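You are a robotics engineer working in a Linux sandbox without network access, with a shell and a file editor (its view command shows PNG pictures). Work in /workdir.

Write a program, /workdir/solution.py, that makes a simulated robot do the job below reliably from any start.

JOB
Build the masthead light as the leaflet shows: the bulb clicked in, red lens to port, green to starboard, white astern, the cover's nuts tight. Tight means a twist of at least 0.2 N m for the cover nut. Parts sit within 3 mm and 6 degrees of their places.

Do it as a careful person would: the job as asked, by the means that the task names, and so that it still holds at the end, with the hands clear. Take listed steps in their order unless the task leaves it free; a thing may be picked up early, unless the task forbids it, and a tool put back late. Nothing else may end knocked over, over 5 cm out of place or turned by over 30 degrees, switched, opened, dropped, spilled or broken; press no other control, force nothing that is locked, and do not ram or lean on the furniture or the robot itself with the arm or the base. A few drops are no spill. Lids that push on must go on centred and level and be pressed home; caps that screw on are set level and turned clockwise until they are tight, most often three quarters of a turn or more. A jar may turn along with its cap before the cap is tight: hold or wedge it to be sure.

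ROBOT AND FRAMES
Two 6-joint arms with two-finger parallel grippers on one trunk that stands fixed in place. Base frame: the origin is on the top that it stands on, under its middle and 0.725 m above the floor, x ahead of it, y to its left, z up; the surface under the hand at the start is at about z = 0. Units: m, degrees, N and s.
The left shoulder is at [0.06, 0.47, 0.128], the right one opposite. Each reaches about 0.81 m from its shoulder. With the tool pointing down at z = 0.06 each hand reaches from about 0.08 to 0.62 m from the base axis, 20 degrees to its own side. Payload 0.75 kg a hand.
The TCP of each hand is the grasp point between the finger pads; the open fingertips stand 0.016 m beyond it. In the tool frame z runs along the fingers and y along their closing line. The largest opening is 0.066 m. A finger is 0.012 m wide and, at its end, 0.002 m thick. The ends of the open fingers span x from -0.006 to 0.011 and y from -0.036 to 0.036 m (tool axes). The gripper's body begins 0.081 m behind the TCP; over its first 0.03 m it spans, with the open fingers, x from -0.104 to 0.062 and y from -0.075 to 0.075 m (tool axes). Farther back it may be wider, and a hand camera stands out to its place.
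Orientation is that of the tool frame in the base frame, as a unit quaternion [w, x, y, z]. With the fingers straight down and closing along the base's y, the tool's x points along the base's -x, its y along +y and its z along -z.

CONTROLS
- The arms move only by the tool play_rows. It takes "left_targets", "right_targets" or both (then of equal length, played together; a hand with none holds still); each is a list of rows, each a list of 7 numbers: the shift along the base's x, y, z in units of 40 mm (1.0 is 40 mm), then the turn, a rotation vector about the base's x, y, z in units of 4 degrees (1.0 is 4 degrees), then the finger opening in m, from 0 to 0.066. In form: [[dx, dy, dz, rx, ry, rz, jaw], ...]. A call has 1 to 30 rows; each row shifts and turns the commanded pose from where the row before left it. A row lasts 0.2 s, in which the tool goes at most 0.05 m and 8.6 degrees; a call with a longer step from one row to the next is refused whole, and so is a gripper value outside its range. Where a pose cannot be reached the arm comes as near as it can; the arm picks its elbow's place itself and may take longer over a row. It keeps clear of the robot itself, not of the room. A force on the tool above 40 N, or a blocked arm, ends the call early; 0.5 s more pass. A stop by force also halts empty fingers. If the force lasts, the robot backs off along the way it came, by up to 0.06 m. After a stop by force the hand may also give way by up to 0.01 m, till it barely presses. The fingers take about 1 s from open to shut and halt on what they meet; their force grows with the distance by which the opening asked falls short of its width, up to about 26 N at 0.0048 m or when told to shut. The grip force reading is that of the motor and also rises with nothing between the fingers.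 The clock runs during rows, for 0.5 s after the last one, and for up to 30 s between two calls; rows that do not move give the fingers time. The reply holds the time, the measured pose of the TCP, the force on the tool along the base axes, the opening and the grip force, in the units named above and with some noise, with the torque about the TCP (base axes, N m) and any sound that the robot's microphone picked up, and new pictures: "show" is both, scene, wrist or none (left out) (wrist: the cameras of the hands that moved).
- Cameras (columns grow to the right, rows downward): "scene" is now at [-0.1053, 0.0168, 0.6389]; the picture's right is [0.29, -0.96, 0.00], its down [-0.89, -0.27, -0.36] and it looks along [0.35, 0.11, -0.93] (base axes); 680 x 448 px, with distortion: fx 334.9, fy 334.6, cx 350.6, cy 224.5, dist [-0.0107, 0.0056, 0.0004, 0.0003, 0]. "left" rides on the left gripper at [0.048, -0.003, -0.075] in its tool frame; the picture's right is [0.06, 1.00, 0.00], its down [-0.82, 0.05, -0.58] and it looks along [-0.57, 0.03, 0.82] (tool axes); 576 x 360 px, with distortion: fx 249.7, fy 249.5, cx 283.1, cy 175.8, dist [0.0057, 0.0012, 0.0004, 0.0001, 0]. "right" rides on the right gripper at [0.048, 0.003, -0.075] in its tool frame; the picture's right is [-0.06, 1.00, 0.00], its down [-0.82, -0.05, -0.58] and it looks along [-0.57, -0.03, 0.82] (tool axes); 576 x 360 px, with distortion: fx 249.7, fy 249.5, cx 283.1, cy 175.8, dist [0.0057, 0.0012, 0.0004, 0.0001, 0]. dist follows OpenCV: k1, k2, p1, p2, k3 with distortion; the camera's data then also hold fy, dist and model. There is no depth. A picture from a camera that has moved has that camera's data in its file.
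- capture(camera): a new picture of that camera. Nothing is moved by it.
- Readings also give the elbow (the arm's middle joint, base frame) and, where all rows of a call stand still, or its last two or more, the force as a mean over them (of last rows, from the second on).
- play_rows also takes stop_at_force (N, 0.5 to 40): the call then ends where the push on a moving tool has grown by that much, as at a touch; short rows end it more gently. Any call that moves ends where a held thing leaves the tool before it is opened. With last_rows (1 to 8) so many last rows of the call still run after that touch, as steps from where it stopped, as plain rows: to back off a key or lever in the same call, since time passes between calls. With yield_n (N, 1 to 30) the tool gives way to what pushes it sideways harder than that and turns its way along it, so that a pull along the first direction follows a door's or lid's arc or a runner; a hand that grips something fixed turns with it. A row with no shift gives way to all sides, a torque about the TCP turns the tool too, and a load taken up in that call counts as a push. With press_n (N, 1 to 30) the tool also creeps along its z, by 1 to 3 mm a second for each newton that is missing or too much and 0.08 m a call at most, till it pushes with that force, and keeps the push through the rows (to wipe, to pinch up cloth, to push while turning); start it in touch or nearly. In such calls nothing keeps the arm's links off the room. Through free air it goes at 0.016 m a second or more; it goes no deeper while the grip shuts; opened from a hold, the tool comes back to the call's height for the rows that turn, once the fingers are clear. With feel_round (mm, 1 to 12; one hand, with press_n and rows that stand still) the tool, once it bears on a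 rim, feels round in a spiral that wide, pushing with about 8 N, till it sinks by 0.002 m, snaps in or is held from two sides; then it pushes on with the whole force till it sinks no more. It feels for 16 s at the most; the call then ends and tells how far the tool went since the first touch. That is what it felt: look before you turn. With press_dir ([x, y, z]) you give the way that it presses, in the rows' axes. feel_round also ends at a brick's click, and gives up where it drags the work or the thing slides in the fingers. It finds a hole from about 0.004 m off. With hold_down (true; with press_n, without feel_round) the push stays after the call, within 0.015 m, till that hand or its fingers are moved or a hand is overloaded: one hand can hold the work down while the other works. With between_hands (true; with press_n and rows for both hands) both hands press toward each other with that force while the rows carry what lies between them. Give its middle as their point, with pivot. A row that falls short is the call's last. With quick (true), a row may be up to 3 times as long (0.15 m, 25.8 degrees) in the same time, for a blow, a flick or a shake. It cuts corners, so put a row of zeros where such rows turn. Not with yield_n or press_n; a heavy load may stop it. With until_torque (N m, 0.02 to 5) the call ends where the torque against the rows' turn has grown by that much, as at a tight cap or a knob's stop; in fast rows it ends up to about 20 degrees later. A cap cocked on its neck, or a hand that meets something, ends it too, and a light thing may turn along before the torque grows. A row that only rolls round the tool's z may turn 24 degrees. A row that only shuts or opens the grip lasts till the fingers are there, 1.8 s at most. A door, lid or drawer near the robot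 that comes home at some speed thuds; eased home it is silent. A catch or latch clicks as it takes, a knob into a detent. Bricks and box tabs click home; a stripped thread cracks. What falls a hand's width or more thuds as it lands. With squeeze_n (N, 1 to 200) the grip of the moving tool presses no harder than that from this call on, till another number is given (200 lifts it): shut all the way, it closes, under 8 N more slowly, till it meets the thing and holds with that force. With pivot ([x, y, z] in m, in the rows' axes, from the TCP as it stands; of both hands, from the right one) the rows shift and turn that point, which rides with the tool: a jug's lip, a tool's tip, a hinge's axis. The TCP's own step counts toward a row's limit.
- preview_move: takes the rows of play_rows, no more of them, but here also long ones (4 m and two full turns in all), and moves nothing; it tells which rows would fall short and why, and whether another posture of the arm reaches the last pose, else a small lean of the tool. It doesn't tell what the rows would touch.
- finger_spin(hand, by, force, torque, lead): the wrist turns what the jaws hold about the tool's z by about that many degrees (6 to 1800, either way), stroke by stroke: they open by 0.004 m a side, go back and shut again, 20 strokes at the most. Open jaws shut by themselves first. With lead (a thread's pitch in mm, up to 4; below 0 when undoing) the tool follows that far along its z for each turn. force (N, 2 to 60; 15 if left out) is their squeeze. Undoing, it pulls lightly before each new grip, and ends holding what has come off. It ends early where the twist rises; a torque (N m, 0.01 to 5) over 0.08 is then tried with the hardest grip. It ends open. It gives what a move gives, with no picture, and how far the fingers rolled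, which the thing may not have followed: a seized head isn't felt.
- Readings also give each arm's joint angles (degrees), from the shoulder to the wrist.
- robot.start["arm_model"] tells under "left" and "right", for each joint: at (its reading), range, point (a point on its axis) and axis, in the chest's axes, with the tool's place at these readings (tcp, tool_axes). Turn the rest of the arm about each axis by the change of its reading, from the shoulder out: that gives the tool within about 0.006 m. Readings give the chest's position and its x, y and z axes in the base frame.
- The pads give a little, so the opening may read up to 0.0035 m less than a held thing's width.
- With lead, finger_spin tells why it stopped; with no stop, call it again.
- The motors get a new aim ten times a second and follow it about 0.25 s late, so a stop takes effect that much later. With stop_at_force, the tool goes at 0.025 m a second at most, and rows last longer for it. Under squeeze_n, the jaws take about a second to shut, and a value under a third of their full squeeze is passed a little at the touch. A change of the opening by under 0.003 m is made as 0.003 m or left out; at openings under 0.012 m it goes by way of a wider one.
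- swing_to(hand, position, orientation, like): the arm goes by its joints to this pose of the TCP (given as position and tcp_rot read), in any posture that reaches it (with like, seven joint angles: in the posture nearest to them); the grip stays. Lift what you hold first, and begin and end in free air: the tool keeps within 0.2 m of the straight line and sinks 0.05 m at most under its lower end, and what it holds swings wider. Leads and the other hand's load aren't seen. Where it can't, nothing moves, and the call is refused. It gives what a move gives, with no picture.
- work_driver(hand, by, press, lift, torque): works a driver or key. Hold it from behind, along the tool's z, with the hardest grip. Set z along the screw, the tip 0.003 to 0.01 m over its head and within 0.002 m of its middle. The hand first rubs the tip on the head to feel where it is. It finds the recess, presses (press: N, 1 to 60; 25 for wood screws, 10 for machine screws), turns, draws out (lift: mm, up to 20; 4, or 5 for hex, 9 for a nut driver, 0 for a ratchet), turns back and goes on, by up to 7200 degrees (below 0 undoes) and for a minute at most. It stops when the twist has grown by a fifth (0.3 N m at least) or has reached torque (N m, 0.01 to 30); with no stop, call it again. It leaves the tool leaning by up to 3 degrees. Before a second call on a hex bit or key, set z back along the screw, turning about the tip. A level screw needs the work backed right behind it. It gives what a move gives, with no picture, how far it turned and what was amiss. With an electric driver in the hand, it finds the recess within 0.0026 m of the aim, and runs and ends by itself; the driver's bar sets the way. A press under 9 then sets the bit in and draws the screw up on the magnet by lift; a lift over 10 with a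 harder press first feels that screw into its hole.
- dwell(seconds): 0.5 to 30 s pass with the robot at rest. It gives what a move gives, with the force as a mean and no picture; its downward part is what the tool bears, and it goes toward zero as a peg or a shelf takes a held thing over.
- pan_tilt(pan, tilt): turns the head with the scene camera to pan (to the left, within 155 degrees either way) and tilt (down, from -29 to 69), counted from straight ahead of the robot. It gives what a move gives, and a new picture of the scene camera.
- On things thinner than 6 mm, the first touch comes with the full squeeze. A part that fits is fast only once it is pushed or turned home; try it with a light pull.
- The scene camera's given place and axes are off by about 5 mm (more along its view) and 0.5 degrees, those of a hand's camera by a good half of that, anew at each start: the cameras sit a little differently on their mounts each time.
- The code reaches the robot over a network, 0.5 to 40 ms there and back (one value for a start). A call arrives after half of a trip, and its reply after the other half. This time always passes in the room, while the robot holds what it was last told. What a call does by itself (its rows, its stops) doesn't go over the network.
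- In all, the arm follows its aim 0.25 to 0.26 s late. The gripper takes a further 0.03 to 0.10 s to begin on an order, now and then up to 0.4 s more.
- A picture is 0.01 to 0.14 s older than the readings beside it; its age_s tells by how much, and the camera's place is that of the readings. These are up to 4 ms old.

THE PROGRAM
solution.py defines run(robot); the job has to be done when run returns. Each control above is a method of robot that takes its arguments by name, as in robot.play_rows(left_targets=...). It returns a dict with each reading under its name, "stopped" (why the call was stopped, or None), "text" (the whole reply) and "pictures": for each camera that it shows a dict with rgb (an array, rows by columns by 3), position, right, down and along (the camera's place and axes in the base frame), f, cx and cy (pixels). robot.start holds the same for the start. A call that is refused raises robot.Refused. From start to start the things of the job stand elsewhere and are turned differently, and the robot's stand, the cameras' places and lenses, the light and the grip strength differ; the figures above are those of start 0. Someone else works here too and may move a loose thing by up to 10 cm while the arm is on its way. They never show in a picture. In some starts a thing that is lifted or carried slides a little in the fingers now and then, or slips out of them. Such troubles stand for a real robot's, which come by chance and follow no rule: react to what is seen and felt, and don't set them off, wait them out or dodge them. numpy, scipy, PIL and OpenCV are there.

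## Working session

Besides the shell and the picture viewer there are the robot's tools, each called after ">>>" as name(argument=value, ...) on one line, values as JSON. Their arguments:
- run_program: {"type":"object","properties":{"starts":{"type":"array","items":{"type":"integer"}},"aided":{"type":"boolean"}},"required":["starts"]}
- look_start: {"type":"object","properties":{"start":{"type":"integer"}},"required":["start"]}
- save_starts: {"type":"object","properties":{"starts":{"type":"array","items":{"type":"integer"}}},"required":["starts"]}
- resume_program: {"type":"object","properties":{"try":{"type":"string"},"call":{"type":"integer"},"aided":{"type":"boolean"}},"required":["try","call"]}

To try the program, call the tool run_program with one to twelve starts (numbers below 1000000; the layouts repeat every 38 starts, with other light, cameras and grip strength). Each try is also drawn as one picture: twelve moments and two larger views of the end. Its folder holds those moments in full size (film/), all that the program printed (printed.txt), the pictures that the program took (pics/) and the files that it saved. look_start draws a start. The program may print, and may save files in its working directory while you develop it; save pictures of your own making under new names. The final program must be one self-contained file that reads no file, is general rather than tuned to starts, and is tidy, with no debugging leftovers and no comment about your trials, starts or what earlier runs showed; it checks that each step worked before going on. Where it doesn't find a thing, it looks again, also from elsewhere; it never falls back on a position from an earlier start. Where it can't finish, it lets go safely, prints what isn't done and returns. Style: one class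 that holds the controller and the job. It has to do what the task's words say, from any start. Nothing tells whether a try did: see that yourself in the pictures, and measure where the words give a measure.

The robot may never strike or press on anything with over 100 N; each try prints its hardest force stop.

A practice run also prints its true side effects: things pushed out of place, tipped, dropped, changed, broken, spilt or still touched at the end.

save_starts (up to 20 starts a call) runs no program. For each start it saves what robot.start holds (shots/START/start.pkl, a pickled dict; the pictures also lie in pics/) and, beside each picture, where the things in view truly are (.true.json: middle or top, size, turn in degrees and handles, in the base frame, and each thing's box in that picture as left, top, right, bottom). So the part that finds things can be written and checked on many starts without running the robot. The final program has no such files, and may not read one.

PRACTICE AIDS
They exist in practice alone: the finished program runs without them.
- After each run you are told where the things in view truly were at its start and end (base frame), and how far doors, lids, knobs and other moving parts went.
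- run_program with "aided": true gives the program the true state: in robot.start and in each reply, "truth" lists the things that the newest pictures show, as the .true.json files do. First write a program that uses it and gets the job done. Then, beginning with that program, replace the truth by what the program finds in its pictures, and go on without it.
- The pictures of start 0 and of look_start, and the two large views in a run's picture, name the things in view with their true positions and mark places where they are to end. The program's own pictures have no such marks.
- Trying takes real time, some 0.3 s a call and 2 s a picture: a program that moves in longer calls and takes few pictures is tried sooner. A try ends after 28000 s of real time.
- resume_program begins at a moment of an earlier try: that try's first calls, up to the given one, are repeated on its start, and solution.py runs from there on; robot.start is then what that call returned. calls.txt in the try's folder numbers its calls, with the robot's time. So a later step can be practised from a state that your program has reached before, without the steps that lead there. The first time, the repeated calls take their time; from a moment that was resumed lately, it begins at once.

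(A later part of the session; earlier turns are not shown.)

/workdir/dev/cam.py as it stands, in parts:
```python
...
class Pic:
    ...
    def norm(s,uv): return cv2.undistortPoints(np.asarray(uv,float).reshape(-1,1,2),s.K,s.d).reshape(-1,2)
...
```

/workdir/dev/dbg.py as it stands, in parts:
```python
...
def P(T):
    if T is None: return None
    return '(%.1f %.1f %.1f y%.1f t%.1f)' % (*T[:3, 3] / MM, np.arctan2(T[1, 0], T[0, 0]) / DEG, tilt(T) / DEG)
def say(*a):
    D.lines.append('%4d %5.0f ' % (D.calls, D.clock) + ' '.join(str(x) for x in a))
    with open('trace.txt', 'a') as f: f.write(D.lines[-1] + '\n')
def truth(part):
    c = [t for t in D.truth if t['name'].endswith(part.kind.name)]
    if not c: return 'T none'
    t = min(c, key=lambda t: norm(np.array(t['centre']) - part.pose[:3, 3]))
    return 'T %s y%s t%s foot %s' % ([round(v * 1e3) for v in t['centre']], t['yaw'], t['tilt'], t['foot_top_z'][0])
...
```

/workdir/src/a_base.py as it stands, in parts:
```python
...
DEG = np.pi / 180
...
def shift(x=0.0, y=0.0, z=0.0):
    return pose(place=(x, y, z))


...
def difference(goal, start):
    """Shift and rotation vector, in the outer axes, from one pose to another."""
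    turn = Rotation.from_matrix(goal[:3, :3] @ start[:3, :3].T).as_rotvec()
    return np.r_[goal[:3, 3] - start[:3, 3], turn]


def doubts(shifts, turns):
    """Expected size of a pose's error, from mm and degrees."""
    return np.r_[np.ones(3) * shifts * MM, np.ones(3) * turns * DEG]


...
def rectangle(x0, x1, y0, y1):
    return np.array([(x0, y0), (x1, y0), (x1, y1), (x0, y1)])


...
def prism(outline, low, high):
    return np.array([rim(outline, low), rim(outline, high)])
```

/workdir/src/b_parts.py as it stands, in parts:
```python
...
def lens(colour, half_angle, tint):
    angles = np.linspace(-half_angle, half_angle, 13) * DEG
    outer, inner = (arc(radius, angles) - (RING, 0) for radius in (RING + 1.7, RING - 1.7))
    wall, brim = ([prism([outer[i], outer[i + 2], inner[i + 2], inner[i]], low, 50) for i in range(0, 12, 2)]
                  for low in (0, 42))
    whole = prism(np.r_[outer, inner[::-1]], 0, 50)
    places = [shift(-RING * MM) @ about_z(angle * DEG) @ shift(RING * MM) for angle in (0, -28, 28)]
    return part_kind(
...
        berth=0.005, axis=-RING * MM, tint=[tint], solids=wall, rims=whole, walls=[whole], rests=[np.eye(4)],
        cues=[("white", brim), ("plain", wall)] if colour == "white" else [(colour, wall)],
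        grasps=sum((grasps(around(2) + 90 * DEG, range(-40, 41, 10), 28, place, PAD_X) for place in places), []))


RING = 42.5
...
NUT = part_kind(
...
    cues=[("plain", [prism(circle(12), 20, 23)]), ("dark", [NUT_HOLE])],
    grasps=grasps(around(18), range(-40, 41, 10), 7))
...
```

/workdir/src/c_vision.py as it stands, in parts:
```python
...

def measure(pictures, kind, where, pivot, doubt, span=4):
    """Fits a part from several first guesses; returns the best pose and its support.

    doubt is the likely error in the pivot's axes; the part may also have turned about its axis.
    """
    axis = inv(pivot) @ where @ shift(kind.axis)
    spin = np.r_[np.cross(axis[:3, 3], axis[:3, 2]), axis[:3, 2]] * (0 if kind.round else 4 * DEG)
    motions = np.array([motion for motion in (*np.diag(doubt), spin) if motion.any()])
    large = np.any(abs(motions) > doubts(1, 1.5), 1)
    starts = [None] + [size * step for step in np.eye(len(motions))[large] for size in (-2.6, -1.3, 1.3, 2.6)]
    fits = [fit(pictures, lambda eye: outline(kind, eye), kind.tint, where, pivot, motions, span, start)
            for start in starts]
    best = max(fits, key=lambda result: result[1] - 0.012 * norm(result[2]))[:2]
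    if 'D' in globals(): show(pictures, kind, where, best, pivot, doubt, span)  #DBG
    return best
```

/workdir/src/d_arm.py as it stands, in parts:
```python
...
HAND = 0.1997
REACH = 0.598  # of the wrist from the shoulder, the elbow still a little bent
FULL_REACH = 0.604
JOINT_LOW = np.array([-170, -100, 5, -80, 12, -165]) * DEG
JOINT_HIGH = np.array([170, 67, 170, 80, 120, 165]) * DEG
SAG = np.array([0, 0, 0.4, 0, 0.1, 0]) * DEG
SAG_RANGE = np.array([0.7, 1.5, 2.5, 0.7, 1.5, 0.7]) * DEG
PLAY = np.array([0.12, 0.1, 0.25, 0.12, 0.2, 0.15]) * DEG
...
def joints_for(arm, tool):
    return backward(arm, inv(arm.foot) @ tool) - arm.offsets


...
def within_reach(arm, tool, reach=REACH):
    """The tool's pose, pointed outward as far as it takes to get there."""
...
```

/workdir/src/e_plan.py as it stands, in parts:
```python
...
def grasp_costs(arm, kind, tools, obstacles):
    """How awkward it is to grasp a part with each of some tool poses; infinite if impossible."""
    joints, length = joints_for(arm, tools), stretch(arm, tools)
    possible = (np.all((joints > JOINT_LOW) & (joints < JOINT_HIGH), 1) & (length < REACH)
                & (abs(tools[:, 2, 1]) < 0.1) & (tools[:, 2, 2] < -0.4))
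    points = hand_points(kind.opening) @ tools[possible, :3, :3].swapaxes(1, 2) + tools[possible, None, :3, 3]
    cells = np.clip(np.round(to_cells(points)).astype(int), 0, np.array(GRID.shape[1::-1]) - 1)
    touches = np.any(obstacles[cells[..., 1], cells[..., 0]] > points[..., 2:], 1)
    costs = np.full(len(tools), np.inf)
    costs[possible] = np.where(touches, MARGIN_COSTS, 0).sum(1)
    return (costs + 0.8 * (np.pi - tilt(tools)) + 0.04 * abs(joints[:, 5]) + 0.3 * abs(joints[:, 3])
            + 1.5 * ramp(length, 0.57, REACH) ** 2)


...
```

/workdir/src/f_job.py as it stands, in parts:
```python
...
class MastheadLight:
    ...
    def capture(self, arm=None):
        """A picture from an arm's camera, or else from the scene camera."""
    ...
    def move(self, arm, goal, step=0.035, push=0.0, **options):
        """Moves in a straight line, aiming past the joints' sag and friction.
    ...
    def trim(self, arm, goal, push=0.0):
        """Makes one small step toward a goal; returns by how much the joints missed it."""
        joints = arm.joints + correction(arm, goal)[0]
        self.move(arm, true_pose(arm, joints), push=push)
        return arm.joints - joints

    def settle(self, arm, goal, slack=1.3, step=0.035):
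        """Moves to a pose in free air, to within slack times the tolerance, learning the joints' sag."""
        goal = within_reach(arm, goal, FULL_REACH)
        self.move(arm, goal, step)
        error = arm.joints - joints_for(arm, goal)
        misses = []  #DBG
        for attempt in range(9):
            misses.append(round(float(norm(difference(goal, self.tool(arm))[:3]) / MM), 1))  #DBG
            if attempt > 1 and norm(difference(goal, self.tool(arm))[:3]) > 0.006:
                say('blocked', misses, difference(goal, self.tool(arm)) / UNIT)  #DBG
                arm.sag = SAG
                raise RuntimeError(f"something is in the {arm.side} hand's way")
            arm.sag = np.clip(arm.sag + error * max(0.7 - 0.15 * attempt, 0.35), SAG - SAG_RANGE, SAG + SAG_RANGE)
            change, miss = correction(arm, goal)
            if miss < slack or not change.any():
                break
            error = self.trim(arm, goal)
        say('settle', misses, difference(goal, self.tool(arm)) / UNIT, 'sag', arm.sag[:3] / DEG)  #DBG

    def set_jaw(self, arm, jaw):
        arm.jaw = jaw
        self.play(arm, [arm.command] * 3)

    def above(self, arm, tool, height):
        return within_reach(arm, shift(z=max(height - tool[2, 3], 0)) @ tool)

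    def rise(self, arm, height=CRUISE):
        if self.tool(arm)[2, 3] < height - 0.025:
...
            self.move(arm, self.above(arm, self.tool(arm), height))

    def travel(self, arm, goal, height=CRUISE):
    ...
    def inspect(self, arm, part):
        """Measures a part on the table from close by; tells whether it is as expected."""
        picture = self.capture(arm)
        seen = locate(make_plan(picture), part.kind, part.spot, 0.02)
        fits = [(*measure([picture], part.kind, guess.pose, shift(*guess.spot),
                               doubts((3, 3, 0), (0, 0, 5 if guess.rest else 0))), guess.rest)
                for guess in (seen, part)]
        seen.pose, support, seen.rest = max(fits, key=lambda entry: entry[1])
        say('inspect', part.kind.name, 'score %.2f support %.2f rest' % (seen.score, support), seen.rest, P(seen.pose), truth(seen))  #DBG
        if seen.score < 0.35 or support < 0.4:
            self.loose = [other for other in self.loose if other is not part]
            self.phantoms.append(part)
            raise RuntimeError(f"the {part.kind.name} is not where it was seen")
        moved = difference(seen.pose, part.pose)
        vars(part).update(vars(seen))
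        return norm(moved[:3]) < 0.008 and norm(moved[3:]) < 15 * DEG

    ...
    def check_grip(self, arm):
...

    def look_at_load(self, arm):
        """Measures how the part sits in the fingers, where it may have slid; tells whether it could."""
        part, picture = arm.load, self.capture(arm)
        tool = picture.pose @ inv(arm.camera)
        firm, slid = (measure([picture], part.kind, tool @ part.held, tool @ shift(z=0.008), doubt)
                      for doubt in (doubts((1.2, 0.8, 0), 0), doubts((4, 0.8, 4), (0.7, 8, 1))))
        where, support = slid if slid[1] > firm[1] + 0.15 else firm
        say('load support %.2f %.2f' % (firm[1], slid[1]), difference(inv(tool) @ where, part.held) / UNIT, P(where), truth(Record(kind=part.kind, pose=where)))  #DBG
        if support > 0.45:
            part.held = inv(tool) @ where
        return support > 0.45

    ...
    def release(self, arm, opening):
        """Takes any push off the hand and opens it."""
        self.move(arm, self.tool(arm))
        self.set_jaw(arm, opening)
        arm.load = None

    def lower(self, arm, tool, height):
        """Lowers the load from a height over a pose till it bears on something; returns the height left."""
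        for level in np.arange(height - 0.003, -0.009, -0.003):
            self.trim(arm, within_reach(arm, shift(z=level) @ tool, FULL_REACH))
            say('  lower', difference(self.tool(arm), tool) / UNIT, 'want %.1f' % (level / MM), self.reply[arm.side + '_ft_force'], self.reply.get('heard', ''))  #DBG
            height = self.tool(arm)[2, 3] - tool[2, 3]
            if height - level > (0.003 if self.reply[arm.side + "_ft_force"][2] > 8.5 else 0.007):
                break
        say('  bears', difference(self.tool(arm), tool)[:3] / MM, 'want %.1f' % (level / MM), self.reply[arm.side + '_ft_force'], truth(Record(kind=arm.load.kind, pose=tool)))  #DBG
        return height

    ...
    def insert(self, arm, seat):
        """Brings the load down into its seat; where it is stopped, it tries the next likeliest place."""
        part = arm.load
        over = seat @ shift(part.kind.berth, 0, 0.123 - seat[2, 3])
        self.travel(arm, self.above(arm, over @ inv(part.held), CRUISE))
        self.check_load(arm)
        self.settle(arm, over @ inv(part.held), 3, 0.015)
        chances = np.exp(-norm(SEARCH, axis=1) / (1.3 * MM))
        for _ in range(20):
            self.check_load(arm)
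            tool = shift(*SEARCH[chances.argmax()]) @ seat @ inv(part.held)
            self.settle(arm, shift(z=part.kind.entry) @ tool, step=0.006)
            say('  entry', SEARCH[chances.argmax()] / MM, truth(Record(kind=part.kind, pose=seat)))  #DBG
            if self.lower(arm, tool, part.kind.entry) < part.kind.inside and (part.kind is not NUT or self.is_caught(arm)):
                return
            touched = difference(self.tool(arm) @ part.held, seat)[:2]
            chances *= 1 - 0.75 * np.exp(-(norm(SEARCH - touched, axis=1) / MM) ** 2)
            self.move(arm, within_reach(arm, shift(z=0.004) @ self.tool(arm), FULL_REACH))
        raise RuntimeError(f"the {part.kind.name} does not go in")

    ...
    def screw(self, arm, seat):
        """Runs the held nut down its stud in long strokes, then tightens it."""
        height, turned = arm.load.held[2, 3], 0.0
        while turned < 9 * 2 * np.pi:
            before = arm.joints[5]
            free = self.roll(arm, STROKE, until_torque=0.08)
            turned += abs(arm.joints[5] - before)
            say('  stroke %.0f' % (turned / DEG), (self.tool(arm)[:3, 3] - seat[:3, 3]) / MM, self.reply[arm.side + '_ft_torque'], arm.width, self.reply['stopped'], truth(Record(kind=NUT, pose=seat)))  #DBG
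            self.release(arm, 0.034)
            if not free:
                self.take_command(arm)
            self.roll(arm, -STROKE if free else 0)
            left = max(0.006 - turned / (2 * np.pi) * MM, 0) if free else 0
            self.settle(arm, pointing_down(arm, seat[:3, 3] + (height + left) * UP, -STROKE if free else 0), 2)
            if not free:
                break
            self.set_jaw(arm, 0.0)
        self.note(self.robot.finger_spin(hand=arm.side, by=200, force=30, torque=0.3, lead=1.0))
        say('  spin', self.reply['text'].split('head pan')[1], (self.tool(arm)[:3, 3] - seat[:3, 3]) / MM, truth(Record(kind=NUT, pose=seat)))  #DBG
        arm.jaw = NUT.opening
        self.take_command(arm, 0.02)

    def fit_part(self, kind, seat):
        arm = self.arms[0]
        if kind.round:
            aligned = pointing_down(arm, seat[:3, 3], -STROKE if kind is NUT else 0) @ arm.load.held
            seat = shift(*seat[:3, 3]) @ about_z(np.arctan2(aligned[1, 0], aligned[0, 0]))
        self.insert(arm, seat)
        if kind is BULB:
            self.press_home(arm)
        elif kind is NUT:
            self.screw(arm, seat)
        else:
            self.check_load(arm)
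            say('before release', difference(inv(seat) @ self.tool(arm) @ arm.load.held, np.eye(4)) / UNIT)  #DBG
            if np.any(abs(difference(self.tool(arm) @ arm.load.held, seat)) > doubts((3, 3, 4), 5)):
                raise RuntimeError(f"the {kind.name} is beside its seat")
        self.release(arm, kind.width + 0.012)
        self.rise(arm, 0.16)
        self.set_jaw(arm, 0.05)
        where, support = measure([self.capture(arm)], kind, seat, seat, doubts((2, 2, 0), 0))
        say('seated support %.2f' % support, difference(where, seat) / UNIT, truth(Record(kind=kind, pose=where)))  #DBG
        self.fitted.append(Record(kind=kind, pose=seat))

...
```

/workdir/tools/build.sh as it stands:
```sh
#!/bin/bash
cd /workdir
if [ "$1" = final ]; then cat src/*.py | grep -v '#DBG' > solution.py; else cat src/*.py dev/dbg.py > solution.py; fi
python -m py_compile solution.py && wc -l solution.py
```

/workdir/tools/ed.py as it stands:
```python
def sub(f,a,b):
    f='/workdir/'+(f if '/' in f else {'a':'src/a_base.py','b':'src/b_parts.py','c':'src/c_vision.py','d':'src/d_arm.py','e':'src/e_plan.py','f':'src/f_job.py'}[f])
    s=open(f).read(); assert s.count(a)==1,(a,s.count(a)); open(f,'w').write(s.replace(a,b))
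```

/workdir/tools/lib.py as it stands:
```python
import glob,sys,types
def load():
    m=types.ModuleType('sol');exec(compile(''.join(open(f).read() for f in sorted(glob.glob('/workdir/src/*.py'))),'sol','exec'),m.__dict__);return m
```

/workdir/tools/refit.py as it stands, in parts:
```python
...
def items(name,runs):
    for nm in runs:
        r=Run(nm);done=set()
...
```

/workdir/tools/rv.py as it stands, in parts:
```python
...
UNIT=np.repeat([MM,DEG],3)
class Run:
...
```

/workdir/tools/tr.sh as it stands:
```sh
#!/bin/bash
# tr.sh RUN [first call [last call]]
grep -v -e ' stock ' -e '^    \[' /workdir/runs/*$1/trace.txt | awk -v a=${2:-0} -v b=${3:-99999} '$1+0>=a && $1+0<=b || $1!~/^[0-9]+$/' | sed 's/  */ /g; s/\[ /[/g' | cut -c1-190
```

```bash
cd /workdir && cat > /tmp/h.py <<'E'
import sys;sys.path.insert(0,'/workdir/tools')
from rv import *
out={}
for n in (1,4,11,12,13,15,16):
    r=Run('019_start%d'%n);F=r.fits
    for i in range(1,len(F)-1):
        if F[i]['pivot'][2,2]<0 and F[i-1]['pivot'][2,2]>0:
            a,b=F[i],F[i+1];P=inv(a['pivot'])
            out.setdefault(a['kind'],[]).append([n,a['result'][1],b['result'][1],*(difference(P@a['result'][0],P@a['where'])/UNIT)[[0,1,5]],*(difference(P@b['result'][0],P@a['where'])/UNIT)])
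for k,v in out.items():
    v=np.array(v);print(k,len(v));print(v if k in('bulb',) else np.array([np.median(v,0),v.std(0),v.min(0),v.max(0)]))
E
python /tmp/h.py; for n in 4 11 12 13 15 16; do echo -n "$n: "; tools/tr.sh 019_start$n | awk '/ leg /{k=$4} / entry /{c++} / seated /{printf "%s:%d(%s) ",k,c,$5;c=0}'; echo; done; for n in 4 11 13; do tools/tr.sh 019_start$n | grep -B1 -e rock | grep -v '^--' | cut -c1-110 | head -9; done
```

```text
bulb 7
[[ 1.    0.79  0.85 -0.28 -0.03  0.    0.27  0.03 -0.61 -0.2   0.38 -0.03]
 [ 4.    0.78  0.78  0.06  0.67 -0.    0.53  0.71 -0.55 -0.13  0.28 -0.01]
 [11.    0.77  0.81 -0.6   0.89  0.    0.23  0.56 -1.94  0.24 -0.17 -0.01]
 [12.    0.85  0.89 -0.24 -0.89  0.    0.52 -1.03 -1.67  0.16  0.13  0.  ]
 [13.    0.86  0.87  0.32 -0.03  0.    0.94  0.06 -0.83 -0.16  0.42  0.01]
 [15.    0.81  0.85 -0.54  0.46  0.    0.45  0.32 -1.55  0.2   0.3   0.  ]
 [16.    0.84  0.89 -0.49  0.93 -0.   -0.15  1.8  -0.05 -1.12  0.41  0.14]]
red lens 8
[[12.5   0.6   0.83 -0.39  0.41  1.31 -0.06  0.7   1.85 -0.6   0.92  0.45]
 [ 5.13  0.06  0.03  0.69  0.57  1.9   0.73  0.73  0.86  0.5   0.17  1.53]
 [ 1.    0.51  0.78 -1.12 -0.71 -1.4  -0.96 -0.24  0.87 -1.    0.59 -2.54]
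 [16.    0.68  0.89  0.97  0.99  4.26  1.08  1.87  3.64  0.74  1.1   2.56]]
green lens 9
[[12.    0.7   0.87 -0.2   0.54  0.97 -0.06  0.27  1.82 -0.04  0.71 -0.12]
 [ 5.3   0.08  0.07  0.95  0.74  2.42  1.17  0.81  1.59  0.48  0.35  1.64]
 [ 1.    0.54  0.76 -3.01 -1.09 -2.67 -3.41 -1.3   1.2  -0.49 -0.12 -1.99]
 [16.    0.83  0.93  0.35  1.25  4.44  0.82  1.23  6.73  0.8   1.05  2.59]]
white lens 7
[[12.    0.64  0.79  0.47  0.48  0.08  0.58  0.11  0.41  0.46  0.55 -0.56]
 [ 5.23  0.08  0.07  0.55  0.25  1.52  0.5   0.47  0.31  0.38  0.14  1.59]
 [ 1.    0.49  0.67 -0.46 -0.13 -2.36 -0.12 -0.55 -0.17 -0.48  0.27 -2.41]
 [16.    0.77  0.89  1.34  0.69  2.5   1.65  1.07  0.63  0.83  0.73  2.48]]
cover 14
[[11.5   0.48  0.9  -0.03 -0.08 -0.16  0.55  0.39 -1.28 -0.02  0.26 -0.09]
 [ 5.81  0.1   0.03  0.61  0.56  1.53  0.62  0.56  0.64  0.08  0.19  1.38]
 [ 1.    0.35  0.87 -0.77 -1.13 -3.66 -0.78 -0.7  -2.48 -0.2  -0.27 -3.68]
 [16.    0.71  0.97  1.27  1.    2.59  1.39  1.39  0.44  0.08  0.42  1.77]]
nut 24
[[13.    0.73  0.83 -0.59  0.38  0.   -0.03  0.34 -0.98 -0.05 -0.55 -0.  ]
 [ 4.06  0.05  0.04  0.76  0.66  0.    0.85  0.59  0.59  0.21  1.2   0.05]
 [ 4.    0.63  0.76 -1.6  -1.79 -0.   -0.96 -1.67 -2.49 -0.42 -1.3  -0.13]
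 [16.    0.84  0.89  1.99  1.22  0.    2.02  1.17  0.25  0.45  3.31  0.12]]
4: bulb:1(0.52) red:1(0.63) green:2(0.83) white:1(0.57) cover:1(0.88) nut:1(0.87) nut:1(0.80) nut:1(0.87) 
11: bulb:1(0.61) red:1(0.71) green:1(0.90) white:1(0.70) cover:1(0.86) nut:2(0.91) nut:1(0.82) nut:1(0.87) 
12: bulb:1(0.54) red:1(0.75) green:1(0.84) white:1(0.57) cover:1(0.89) nut:1(0.77) 
13: bulb:1(0.52) red:1(0.72) green:1(0.85) white:1(0.65) cover:1(0.87) nut:1(0.83) nut:1(0.81) nut:1(0.88) 
15: bulb:1(0.70) red:1(0.71) green:2(0.90) white:1(0.68) cover:3(0.86) nut:1(0.89) nut:1(0.85) nut:2(0.88) 
16: bulb:1(0.74) red:1(0.79) green:1(0.95) white:1(0.69) cover:1(0.74) nut:1(0.89) nut:1(0.83) nut:1(0.89) 
 402 558 bears [0.26 -1.02 4.47] want -2.5 [3.1, -3.8, 8.8] T [370, 50, 124] y-104.0 t0 foot 0.112
 403 559 rock [-0. 0.1 0.09] [7.0, -9.8, 3.3]
 404 560 rock [-0.1 0.1 0.01] [-2.6, 6.7, -3.4]
 405 561 rock [-0.1 0.1 0.01] [-0.2, -0.1, 2.4]
 497 741 bears [0.29 -1.2 5.48] want -2.5 [4.5, -10.1, 8.9] T [312, 11, 124] y-141.0 t0 foot 0.112
 498 742 rock [0.1 0.5 0.1] [-3.7, 4.0, -4.0]
 499 743 rock [-0.3 0.2 0.2] [1.9, -0.9, -1.7]
 500 744 rock [-0.3 0.3 0.3] [-0.8, 0.3, -2.9]
 630 952 bears [0.13 -1.24 4.24] want -2.5 [3.2, -5.6, 13.9] T [312, 89, 124] y-37.0 t0 foot 0.112
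 368 497 bears [1.22 0.26 8.05] want 3.5 [7.2, -9.8, 11.9] T [373, 51, 127] y177.0 t0 foot 0.116
 369 499 rock [3.59 2.91 -0.11] [7.9, -11.9, 6.0]
 370 500 rock [-2.7 -1.81 -0.09] [4.0, -5.5, 1.0]
 371 502 rock [-2.02 -0.21 -0.91] [-4.5, 5.8, -3.7]
 385 514 bears [-1.02 -1.61 4.72] want -2.5 [5.2, -8.3, 11.3] T [371, 50, 124] y176.0 t0 foot 0.112
 386 516 rock [0.1 0.4 0.11] [-8.6, 9.7, -4.6]
 387 517 rock [-0.41 0.1 0.09] [-8.1, 14.0, -1.8]
 388 518 rock [-0.3 0. 0.07] [-4.3, 6.6, -0.8]
 469 668 bears [-0.48 -2.14 6.3 ] want -2.5 [3.2, -6.8, 11.5] T [312, 11, 124] y57.0 t0 foot 0.112
 377 518 bears [0.71 -0.58 4.72] want -2.5 [2.2, -3.4, 12.8] T [371, 100, 124] y-174.0 t0 foot 0.112
 378 519 rock [0.1 0.4 0.19] [-2.5, 1.8, -1.6]
 379 520 rock [-0.3 0. 0.1] [-4.9, 7.6, -1.3]
 380 521 rock [-0.09 0.21 0.8 ] [-1.3, 0.4, 0.9]
 468 671 bears [0.82 -0.92 5.41] want 0.5 [3.5, -5.0, 9.5] T [312, 61, 124] y-14.0 t0 foot 0.112
 469 672 rock [-0.1 0. 0.09] [0.1, -2.2, -1.2]
 470 673 rock [-0.1 -0.09 -0.01] [0.2, 1.0, 2.4]
 471 674 rock [-0.09 -0.09 0.09] [-1.6, 3.2, -1.3]
 589 864 bears [0.43 -0.51 5.38] want 0.5 [1.3, -2.9, 12.6] T [312, 139, 124] y84.0 t0 foot 0.112
```

```bash
cd /workdir && python - <<'E'
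import sys;sys.path.insert(0,'tools')
from ed import sub
sub('b','(RING + 1.7, RING - 1.7)','(RING + 1.6, RING - 1.6)')
sub('b','whole = prism(np.r_[outer, inner[::-1]], 0, 50)','whole = prism(np.r_[outer, inner[::-1]], 0, 49.5)')
sub('b','walls=[whole],','walls=[whole] * 4,')
sub('c','def measure(pictures, kind, where, pivot, doubt, span=4):','def measure(pictures, kind, where, pivot, doubt, span=4):')
sub('c','* (0 if kind.round else 4 * DEG)','* 4 * DEG * (doubt[0] > 0 and not kind.round)')
s=open('src/f_job.py').read()
a=s.index('    def look_at_load');b=s.index('    def lower(')
s=s[:a]+'''    def look_at_load(self, arm, doubt=doubts((0, 0, 4), 0)):
        """Measures how the part sits in the fingers, where it may have slid; tells whether it could."""
        part, picture = arm.load, self.capture(arm)
        tool = picture.pose @ inv(arm.camera)
        likely, turned = (measure([picture], part.kind, tool @ part.held, tool @ shift(z=0.008), size)
                          for size in (doubt, doubts((3, 0.8, 4), (0.7, 8, 1))))
        where, support = turned if turned[1] > likely[1] + 0.2 else likely
        say('load support %.2f %.2f' % (likely[1], turned[1]), difference(inv(tool) @ where, part.held) / UNIT, P(where), truth(Record(kind=part.kind, pose=where)))  #DBG
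        if support > 0.45:
            part.held = inv(tool) @ where
        return support > 0.45

    def check_load(self, arm):
        """Makes sure that the part still sits well enough in the fingers to be fitted."""
        self.check_grip(arm)
        part = arm.load
        if not self.look_at_load(arm):
            raise RuntimeError(f"the {part.kind.name} cannot be made out in the fingers")
        slide = difference(part.held @ part.grasp, np.eye(4))
        if np.any(abs(slide) > doubts((3.5 if part.kind is NUT else 9, 4, 16), (7, 7, 12))):
            raise RuntimeError(f"the {part.kind.name} has slid in the fingers")

    def release(self, arm, opening):
        """Takes any push off the hand, opens it and keeps the fingers evenly clear of the part."""
        tool = self.tool(arm)
        self.move(arm, tool)
        self.set_jaw(arm, opening)
        arm.load = None
        self.settle(arm, tool, 4)

'''+s[b:]
s=s.replace('''        self.loose = [other for other in self.loose if other is not part]
        self.check_grip(arm)
''','''        self.loose = [other for other in self.loose if other is not part]
        self.check_grip(arm)
        self.look_at_load(arm, doubts((1.2, 0.8, 0), 0) if part.kind.round else doubts((1.5, 0.8, 1.5), 0.7))
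''')
a=s.index("            say('before release'");b=s.index('        self.release(arm, kind.width')
s=s[:a]+s[b:]
s=s.replace('''            self.check_load(arm)
        self.release(arm, kind.width + 0.012)
''','''            self.check_load(arm)
        if arm.load:
            self.release(arm, kind.width + 0.018)
''')
s=s.replace('''            self.release(arm, 0.034)
''','''            self.move(arm, self.tool(arm))
            self.set_jaw(arm, 0.034)
            arm.load = None
''')
s=s.replace('''        error = arm.joints - joints_for(arm, goal)
        misses''','''        error, sag = arm.joints - joints_for(arm, goal), arm.sag
        misses''').replace('''                arm.sag = SAG
                raise''','''                arm.sag = sag
                raise''').replace('''            error = self.trim(arm, goal)
''','''            error = self.trim(arm, goal)
        else:
            arm.sag = sag
''')
s=s.replace('''        if self.tool(arm)[2, 3] < height - 0.025:
            self.move(arm, within_reach(arm, shift(z=0.022) @ self.tool(arm), FULL_REACH), 0.012)
            self.move(arm, self.above(arm, self.tool(arm), height))
''','''        tool = self.tool(arm)
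        if tool[2, 3] < height - 0.025:
            self.move(arm, within_reach(arm, shift(z=0.025) @ tool, FULL_REACH), 0.01)
            self.move(arm, self.above(arm, tool, height))
''')
s=s.replace("if seen.score < 0.35 or support < 0.4:","if support < (0.4 if seen.score > 0.35 else 0.55):")
open('src/f_job.py','w').write(s)
sub('d','SAG_RANGE = np.array([0.7, 1.5, 2.5, 0.7, 1.5, 0.7])','SAG_RANGE = np.array([0.35, 0.9, 0.9, 0.35, 0.6, 0.4])')
sub('e','''    possible = (np.all((joints > JOINT_LOW) & (joints < JOINT_HIGH), 1) & (length < REACH)
''','''    wrists = tools[:, :2, 3] - HAND * tools[:, :2, 2]
    from_post = norm(np.linspace(arm.shoulder[:2, 3], wrists, 12), axis=2).min(0)
    possible = (np.all((joints > JOINT_LOW) & (joints < JOINT_HIGH), 1) & (length < REACH) & (from_post > 0.075)
''')
E
tools/build.sh; grep -h ' settle ' runs/019*/trace.txt | python -c "
import sys,re,numpy as np
L=[l for l in sys.stdin]
v=np.array([[float(x) for x in re.findall(r'\[(.*?)\]',l)[2].split()] for l in L]);n=np.array([l.split(']')[0].count(',')+1 for l in L])
print(np.bincount(n));print(np.percentile(v[n<9],[1,10,50,90,99],axis=0))"
python - <<'E'
import cv2,json,numpy as np
ims=[]
for s,n in ((8,'white'),(25,'white'),(30,'white'),(33,'white'),(37,'white'),(6,'led'),(14,'led'),(34,'led'),(28,'nut'),(17,'nut'),(36,'nut'),(7,'green')):
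    im=cv2.imread(f'shots/{s}/pics/000_scene.png');tr=[t for t in json.load(open(f'shots/{s}/pics/000_scene.true.json'))['things'] if n in t['name'] and 'box' in t]
    for t in tr: b=t['box'];cv2.rectangle(im,(b[0]-5,b[1]-5),(b[2]+5,b[3]+5),(255,0,255),1)
    print(s,[t['centre'] for t in tr])
    im=im[10:340,90:600].copy();cv2.putText(im,str(s),(5,20),0,.7,(0,255,255),2);ims.append(im)
cv2.imwrite('view/m.png',np.vstack([np.hstack(ims[i:i+3]) for i in range(0,12,3)]))
E
```

```text
1299 solution.py
[  0 152 117  63  38  17   8   8   4  12]
[[-0.1888 -0.1988 -0.0782]
 [-0.07   -0.08    0.15  ]
 [ 0.01    0.1     0.37  ]
 [ 0.11    0.33    0.684 ]
 [ 0.1988  0.5194  0.9688]]
8 [[0.287, 0.314, 0.025]]
25 [[0.304, 0.314, 0.025]]
30 [[0.438, -0.094, 0.025]]
33 [[0.408, 0.189, 0.025]]
37 [[0.497, 0.085, 0.025]]
6 [[0.271, 0.369, 0.022]]
14 [[0.356, 0.313, 0.022]]
34 [[0.452, 0.075, 0.022]]
28 [[0.389, -0.119, 0.012], [0.196, 0.083, 0.012], [0.236, -0.028, 0.012]]
17 [[0.429, 0.035, 0.012], [0.231, -0.067, 0.012], [0.362, -0.081, 0.012]]
36 [[0.447, -0.053, 0.012], [0.505, 0.006, 0.012], [0.141, -0.131, 0.012]]
7 [[0.348, 0.296, 0.025]]
```

View /workdir/view/m.png

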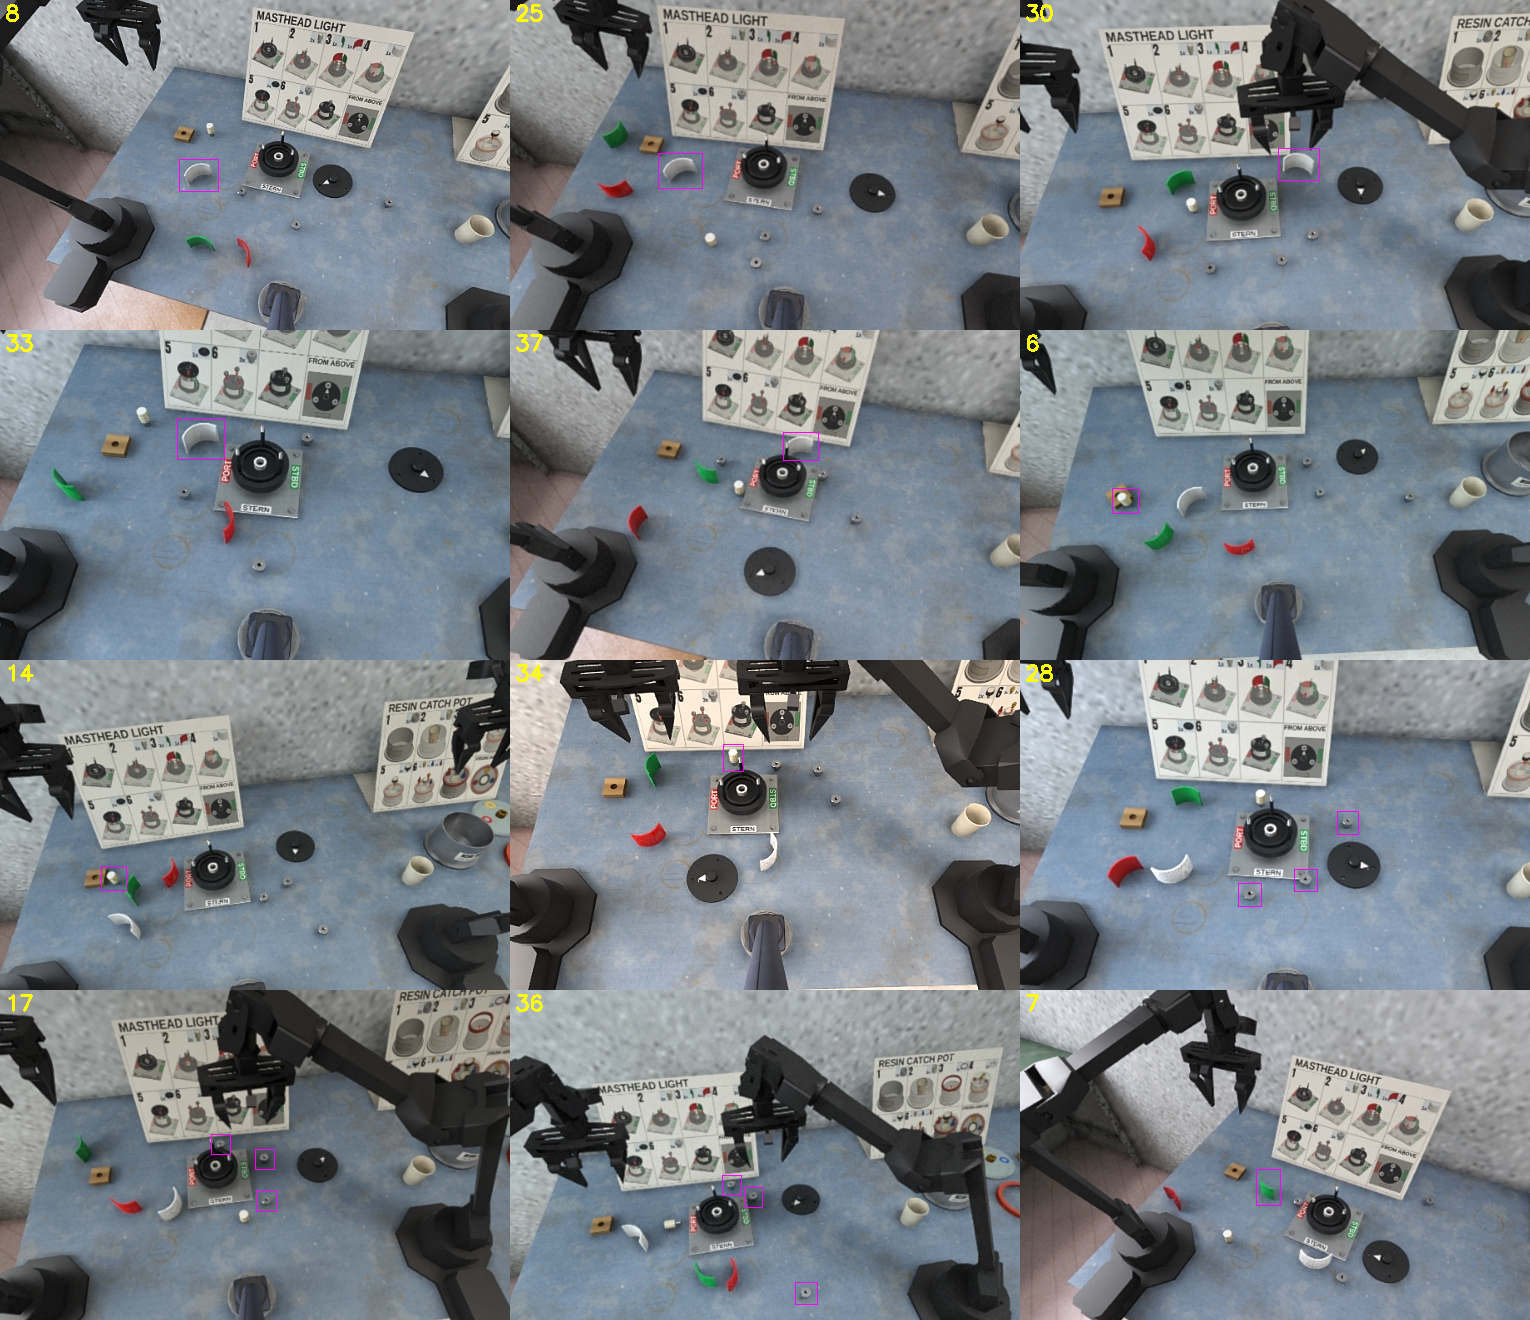

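```bash
cd /workdir; wc -l src/*.py; cat src/a_base.py src/b_parts.py
```

```text
   99 src/a_base.py
   93 src/b_parts.py
  240 src/c_vision.py
  195 src/d_arm.py
  105 src/e_plan.py
  523 src/f_job.py
 1255 total
"""Builds the masthead light: bulb, red, green and white lens, cover, three nuts.

The scene camera finds the parts. Each arm calibrates itself on the table's
texture and measures a part with its hand camera before and after gripping it.
The arm nearer to the light builds; parts that it cannot take upright are first
moved to a free spot. Lengths are in metres and angles in radians; poses are
4 x 4 matrices.
"""
from contextlib import suppress
from itertools import combinations, product
from types import SimpleNamespace as Record

import cv2
import numpy as np
from numpy.linalg import inv, norm
from scipy import ndimage
from scipy.spatial import ConvexHull
from scipy.spatial.transform import Rotation

MM = 0.001
DEG = np.pi / 180
UP = np.array([0.0, 0.0, 1.0])


# ------------------------------------------------------------------ geometry

def pose(turn=(0, 0, 0), place=(0, 0, 0)):
    """Pose from a rotation vector and a position."""
    matrix = np.eye(4)
    matrix[:3, :3] = cv2.Rodrigues(np.array(turn, float))[0]
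    matrix[:3, 3] = place
    return matrix


def about_y(angle):
    return pose((0, angle, 0))


def about_z(angle):
    return pose((0, 0, angle))


def shift(x=0.0, y=0.0, z=0.0):
    return pose(place=(x, y, z))


def nudge(step):
    """Pose from six numbers: a shift, then a rotation vector."""
    return pose(step[3:], step[:3])


def difference(goal, start):
    """Shift and rotation vector, in the outer axes, from one pose to another."""
    turn = Rotation.from_matrix(goal[:3, :3] @ start[:3, :3].T).as_rotvec()
    return np.r_[goal[:3, 3] - start[:3, 3], turn]


def doubts(shifts, turns):
    """Expected size of a pose's error, from mm and degrees."""
    return np.r_[np.ones(3) * shifts * MM, np.ones(3) * turns * DEG]


def apply(matrix, points):
    return points @ matrix[:3, :3].T + matrix[:3, 3]


def tilt(matrix):
    """Angle between a pose's z axis and the vertical."""
    return np.arccos(np.clip(matrix[..., 2, 2], -1, 1))


def ramp(values, zero, one):
    return np.clip((values - zero) / (one - zero), 0, 1)


def around(count):
    return np.arange(count) * 2 * np.pi / count


def arc(radius, angles):
    return radius * np.c_[np.cos(angles), np.sin(angles)]


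def circle(radius, centre=(0, 0)):
    return arc(radius, around(24 + int(radius))) + centre


def rectangle(x0, x1, y0, y1):
    return np.array([(x0, y0), (x1, y0), (x1, y1), (x0, y1)])


def rim(outline, height):
    """Corners of a level outline that is given anticlockwise and in mm."""
    return np.array([(x, y, height) for x, y in outline]) * MM


def prism(outline, low, high):
    return np.array([rim(outline, low), rim(outline, high)])


# --------------------------------------------------------------------- parts
# Each kind of part has its origin under its middle, z up as it is fitted.
#   solids   convex pieces of its body
#   cues     colours in which solids stand out from what is around them
#   rims     level edges and, with walls, upright ones, which are fitted to close pictures
#   rests    poses in which it can lie on the table, upright first
#   grasps   poses of the tool on it; with the final ones it can be fitted
#   width    what the fingers read on it; opening: how wide they come and go
#   entry    height over its seat from which it must go straight down
#   inside   height over its seat under which it has surely found the way in

PAD_X = 0.0022


def grasps(yaws, leans, tips, place=np.eye(4), pad=0.0):
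    """Tool poses with the pads over a place and the fingertips at a height in mm."""
    return [place @ about_z(yaw) @ shift(z=(tips + 7 * abs(np.cos(lean)) + 6 * abs(np.sin(lean))) * MM)
            @ about_y(np.pi - lean) @ shift(-pad, 0, -0.009)
            for yaw in yaws for lean in np.array(leans) * DEG]


def part_kind(axis=0.0, berth=0.0, tint=np.eye(3), **fields):
    kind = Record(axis=axis, berth=berth, tint=tint, **fields)
    kind.grasps = np.array(kind.grasps)
    kind.final = (kind.grasps[:, 2, 2] < -0.999) & (norm(kind.grasps[:, :2, 3], axis=1) < 0.005)
    return kind


def lens(colour, half_angle, tint):
    angles = np.linspace(-half_angle, half_angle, 13) * DEG
    outer, inner = (arc(radius, angles) - (RING, 0) for radius in (RING + 1.6, RING - 1.6))
    wall, brim = ([prism([outer[i], outer[i + 2], inner[i + 2], inner[i]], low, 50) for i in range(0, 12, 2)]
                  for low in (0, 42))
    whole = prism(np.r_[outer, inner[::-1]], 0, 49.5)
    places = [shift(-RING * MM) @ about_z(angle * DEG) @ shift(RING * MM) for angle in (0, -28, 28)]
    return part_kind(
        name=colour + " lens", radius=0.04, round=False, width=0.0035, opening=0.028, entry=0.011, inside=0.004,
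        berth=0.005, axis=-RING * MM, tint=[tint], solids=wall, rims=whole, walls=[whole] * 4, rests=[np.eye(4)],
        cues=[("white", brim), ("plain", wall)] if colour == "white" else [(colour, wall)],
        grasps=sum((grasps(around(2) + 90 * DEG, range(-40, 41, 10), 28, place, PAD_X) for place in places), []))


RING = 42.5
POSTS = arc(RING, np.array([0, -112.5, 112.5]) * DEG)
PLATE = prism(rectangle(-85, 85, -85, 85), 0, 5)
DISH = prism(circle(57), 37.5, 58)
LIGHT = Record(
    name="light", radius=0.085, round=False, axis=0.0, tint=np.eye(3), rests=[np.eye(4)],
    solids=[PLATE, DISH] + [prism(circle(4, post), 58, 116) for post in POSTS],
    rims=[rim(rectangle(-84.5, 84.5, -84.5, 84.5), 4.8), rim(circle(12.3), 62)], walls=[],
    cues=[("dark", [DISH]), ("plain", [PLATE]), ("red", [prism(rectangle(-18, 42, 63, 81), 5, 5)]),
          ("green", [prism(rectangle(-18, 42, -81, -63), 5, 5)])])

BULB_BODY = prism(circle(10.7), 17, 43)
BULB_FOOT = prism(circle(7.5), 0, 17)
BULB = part_kind(
    name="bulb", radius=0.016, round=True, width=0.0195, opening=0.038, entry=0.015, inside=0.008,
    solids=[BULB_BODY, BULB_FOOT], rims=[BULB_BODY[0], rim(circle(9.6), 44)], walls=[BULB_BODY],
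    rests=[np.eye(4), shift(-0.028, 0, 0.0103) @ about_y(90 * DEG)],
    cues=[("white", [BULB_BODY]), ("plain", [BULB_BODY, BULB_FOOT]), ("yellow", [BULB_BODY])],
    grasps=grasps(around(18), range(-90, 91, 15), 24))

COVER_DISC = prism(circle(56.6), 0, 6)
ARROW = prism([(15, -8.5), (32, 0), (15, 8.5)], 6.1, 6.1)
COVER = part_kind(
    name="cover", radius=0.057, round=False, width=0.023, opening=0.046, entry=0.0185, inside=0.004,
    solids=[COVER_DISC, prism(circle(12), 6, 19)], rests=[np.eye(4)],
    rims=[*COVER_DISC, ARROW[1]] + [rim(circle(3.9, post), 6) for post in POSTS], walls=[],
    cues=[("plain", [COVER_DISC]), ("dark", [COVER_DISC]), ("bright", [ARROW])],
    grasps=grasps(around(18), range(-40, 41, 10), 8.5))
COVER.final &= COVER.grasps[:, 0, 0] > 0.7  # the hand camera must see the arrow

NUT_HEAD = prism(circle(12), 13.5, 22.5)
NUT_NECK = prism(circle(6.5), 0, 13.5)
NUT_HOLE = prism(circle(3.4), 23, 23)
NUT = part_kind(
    name="nut", radius=0.014, round=True, width=0.0235, opening=0.038, entry=0.0125, inside=0.0085,
    solids=[NUT_HEAD, NUT_NECK], rims=[NUT_HEAD[0], rim(circle(11.7), 23.6), NUT_HOLE[1]], walls=[NUT_HEAD], rests=[np.eye(4)],
    cues=[("plain", [prism(circle(12), 20, 23)]), ("dark", [NUT_HOLE])],
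    grasps=grasps(around(18), range(-40, 41, 10), 7))

RED = lens("red", 49.3, (1, -1, 0))
GREEN = lens("green", 49.3, (-1, 1.3, -0.3))
WHITE = lens("white", 60.7, (0.6, 0.2, 0))

# The leaflet's steps: each part with its seat on the light, whose x points to the bow.
STEPS = ([(BULB, shift(z=0.05))]
         + [(kind, about_z(bearing * DEG) @ shift(RING * MM, 0, 0.05))
            for kind, bearing in ((RED, 56.25), (GREEN, -56.25), (WHITE, 180))]
         + [(COVER, shift(z=0.101))]
         + [(NUT, shift(*post * MM, 0.107)) for post in POSTS])
```

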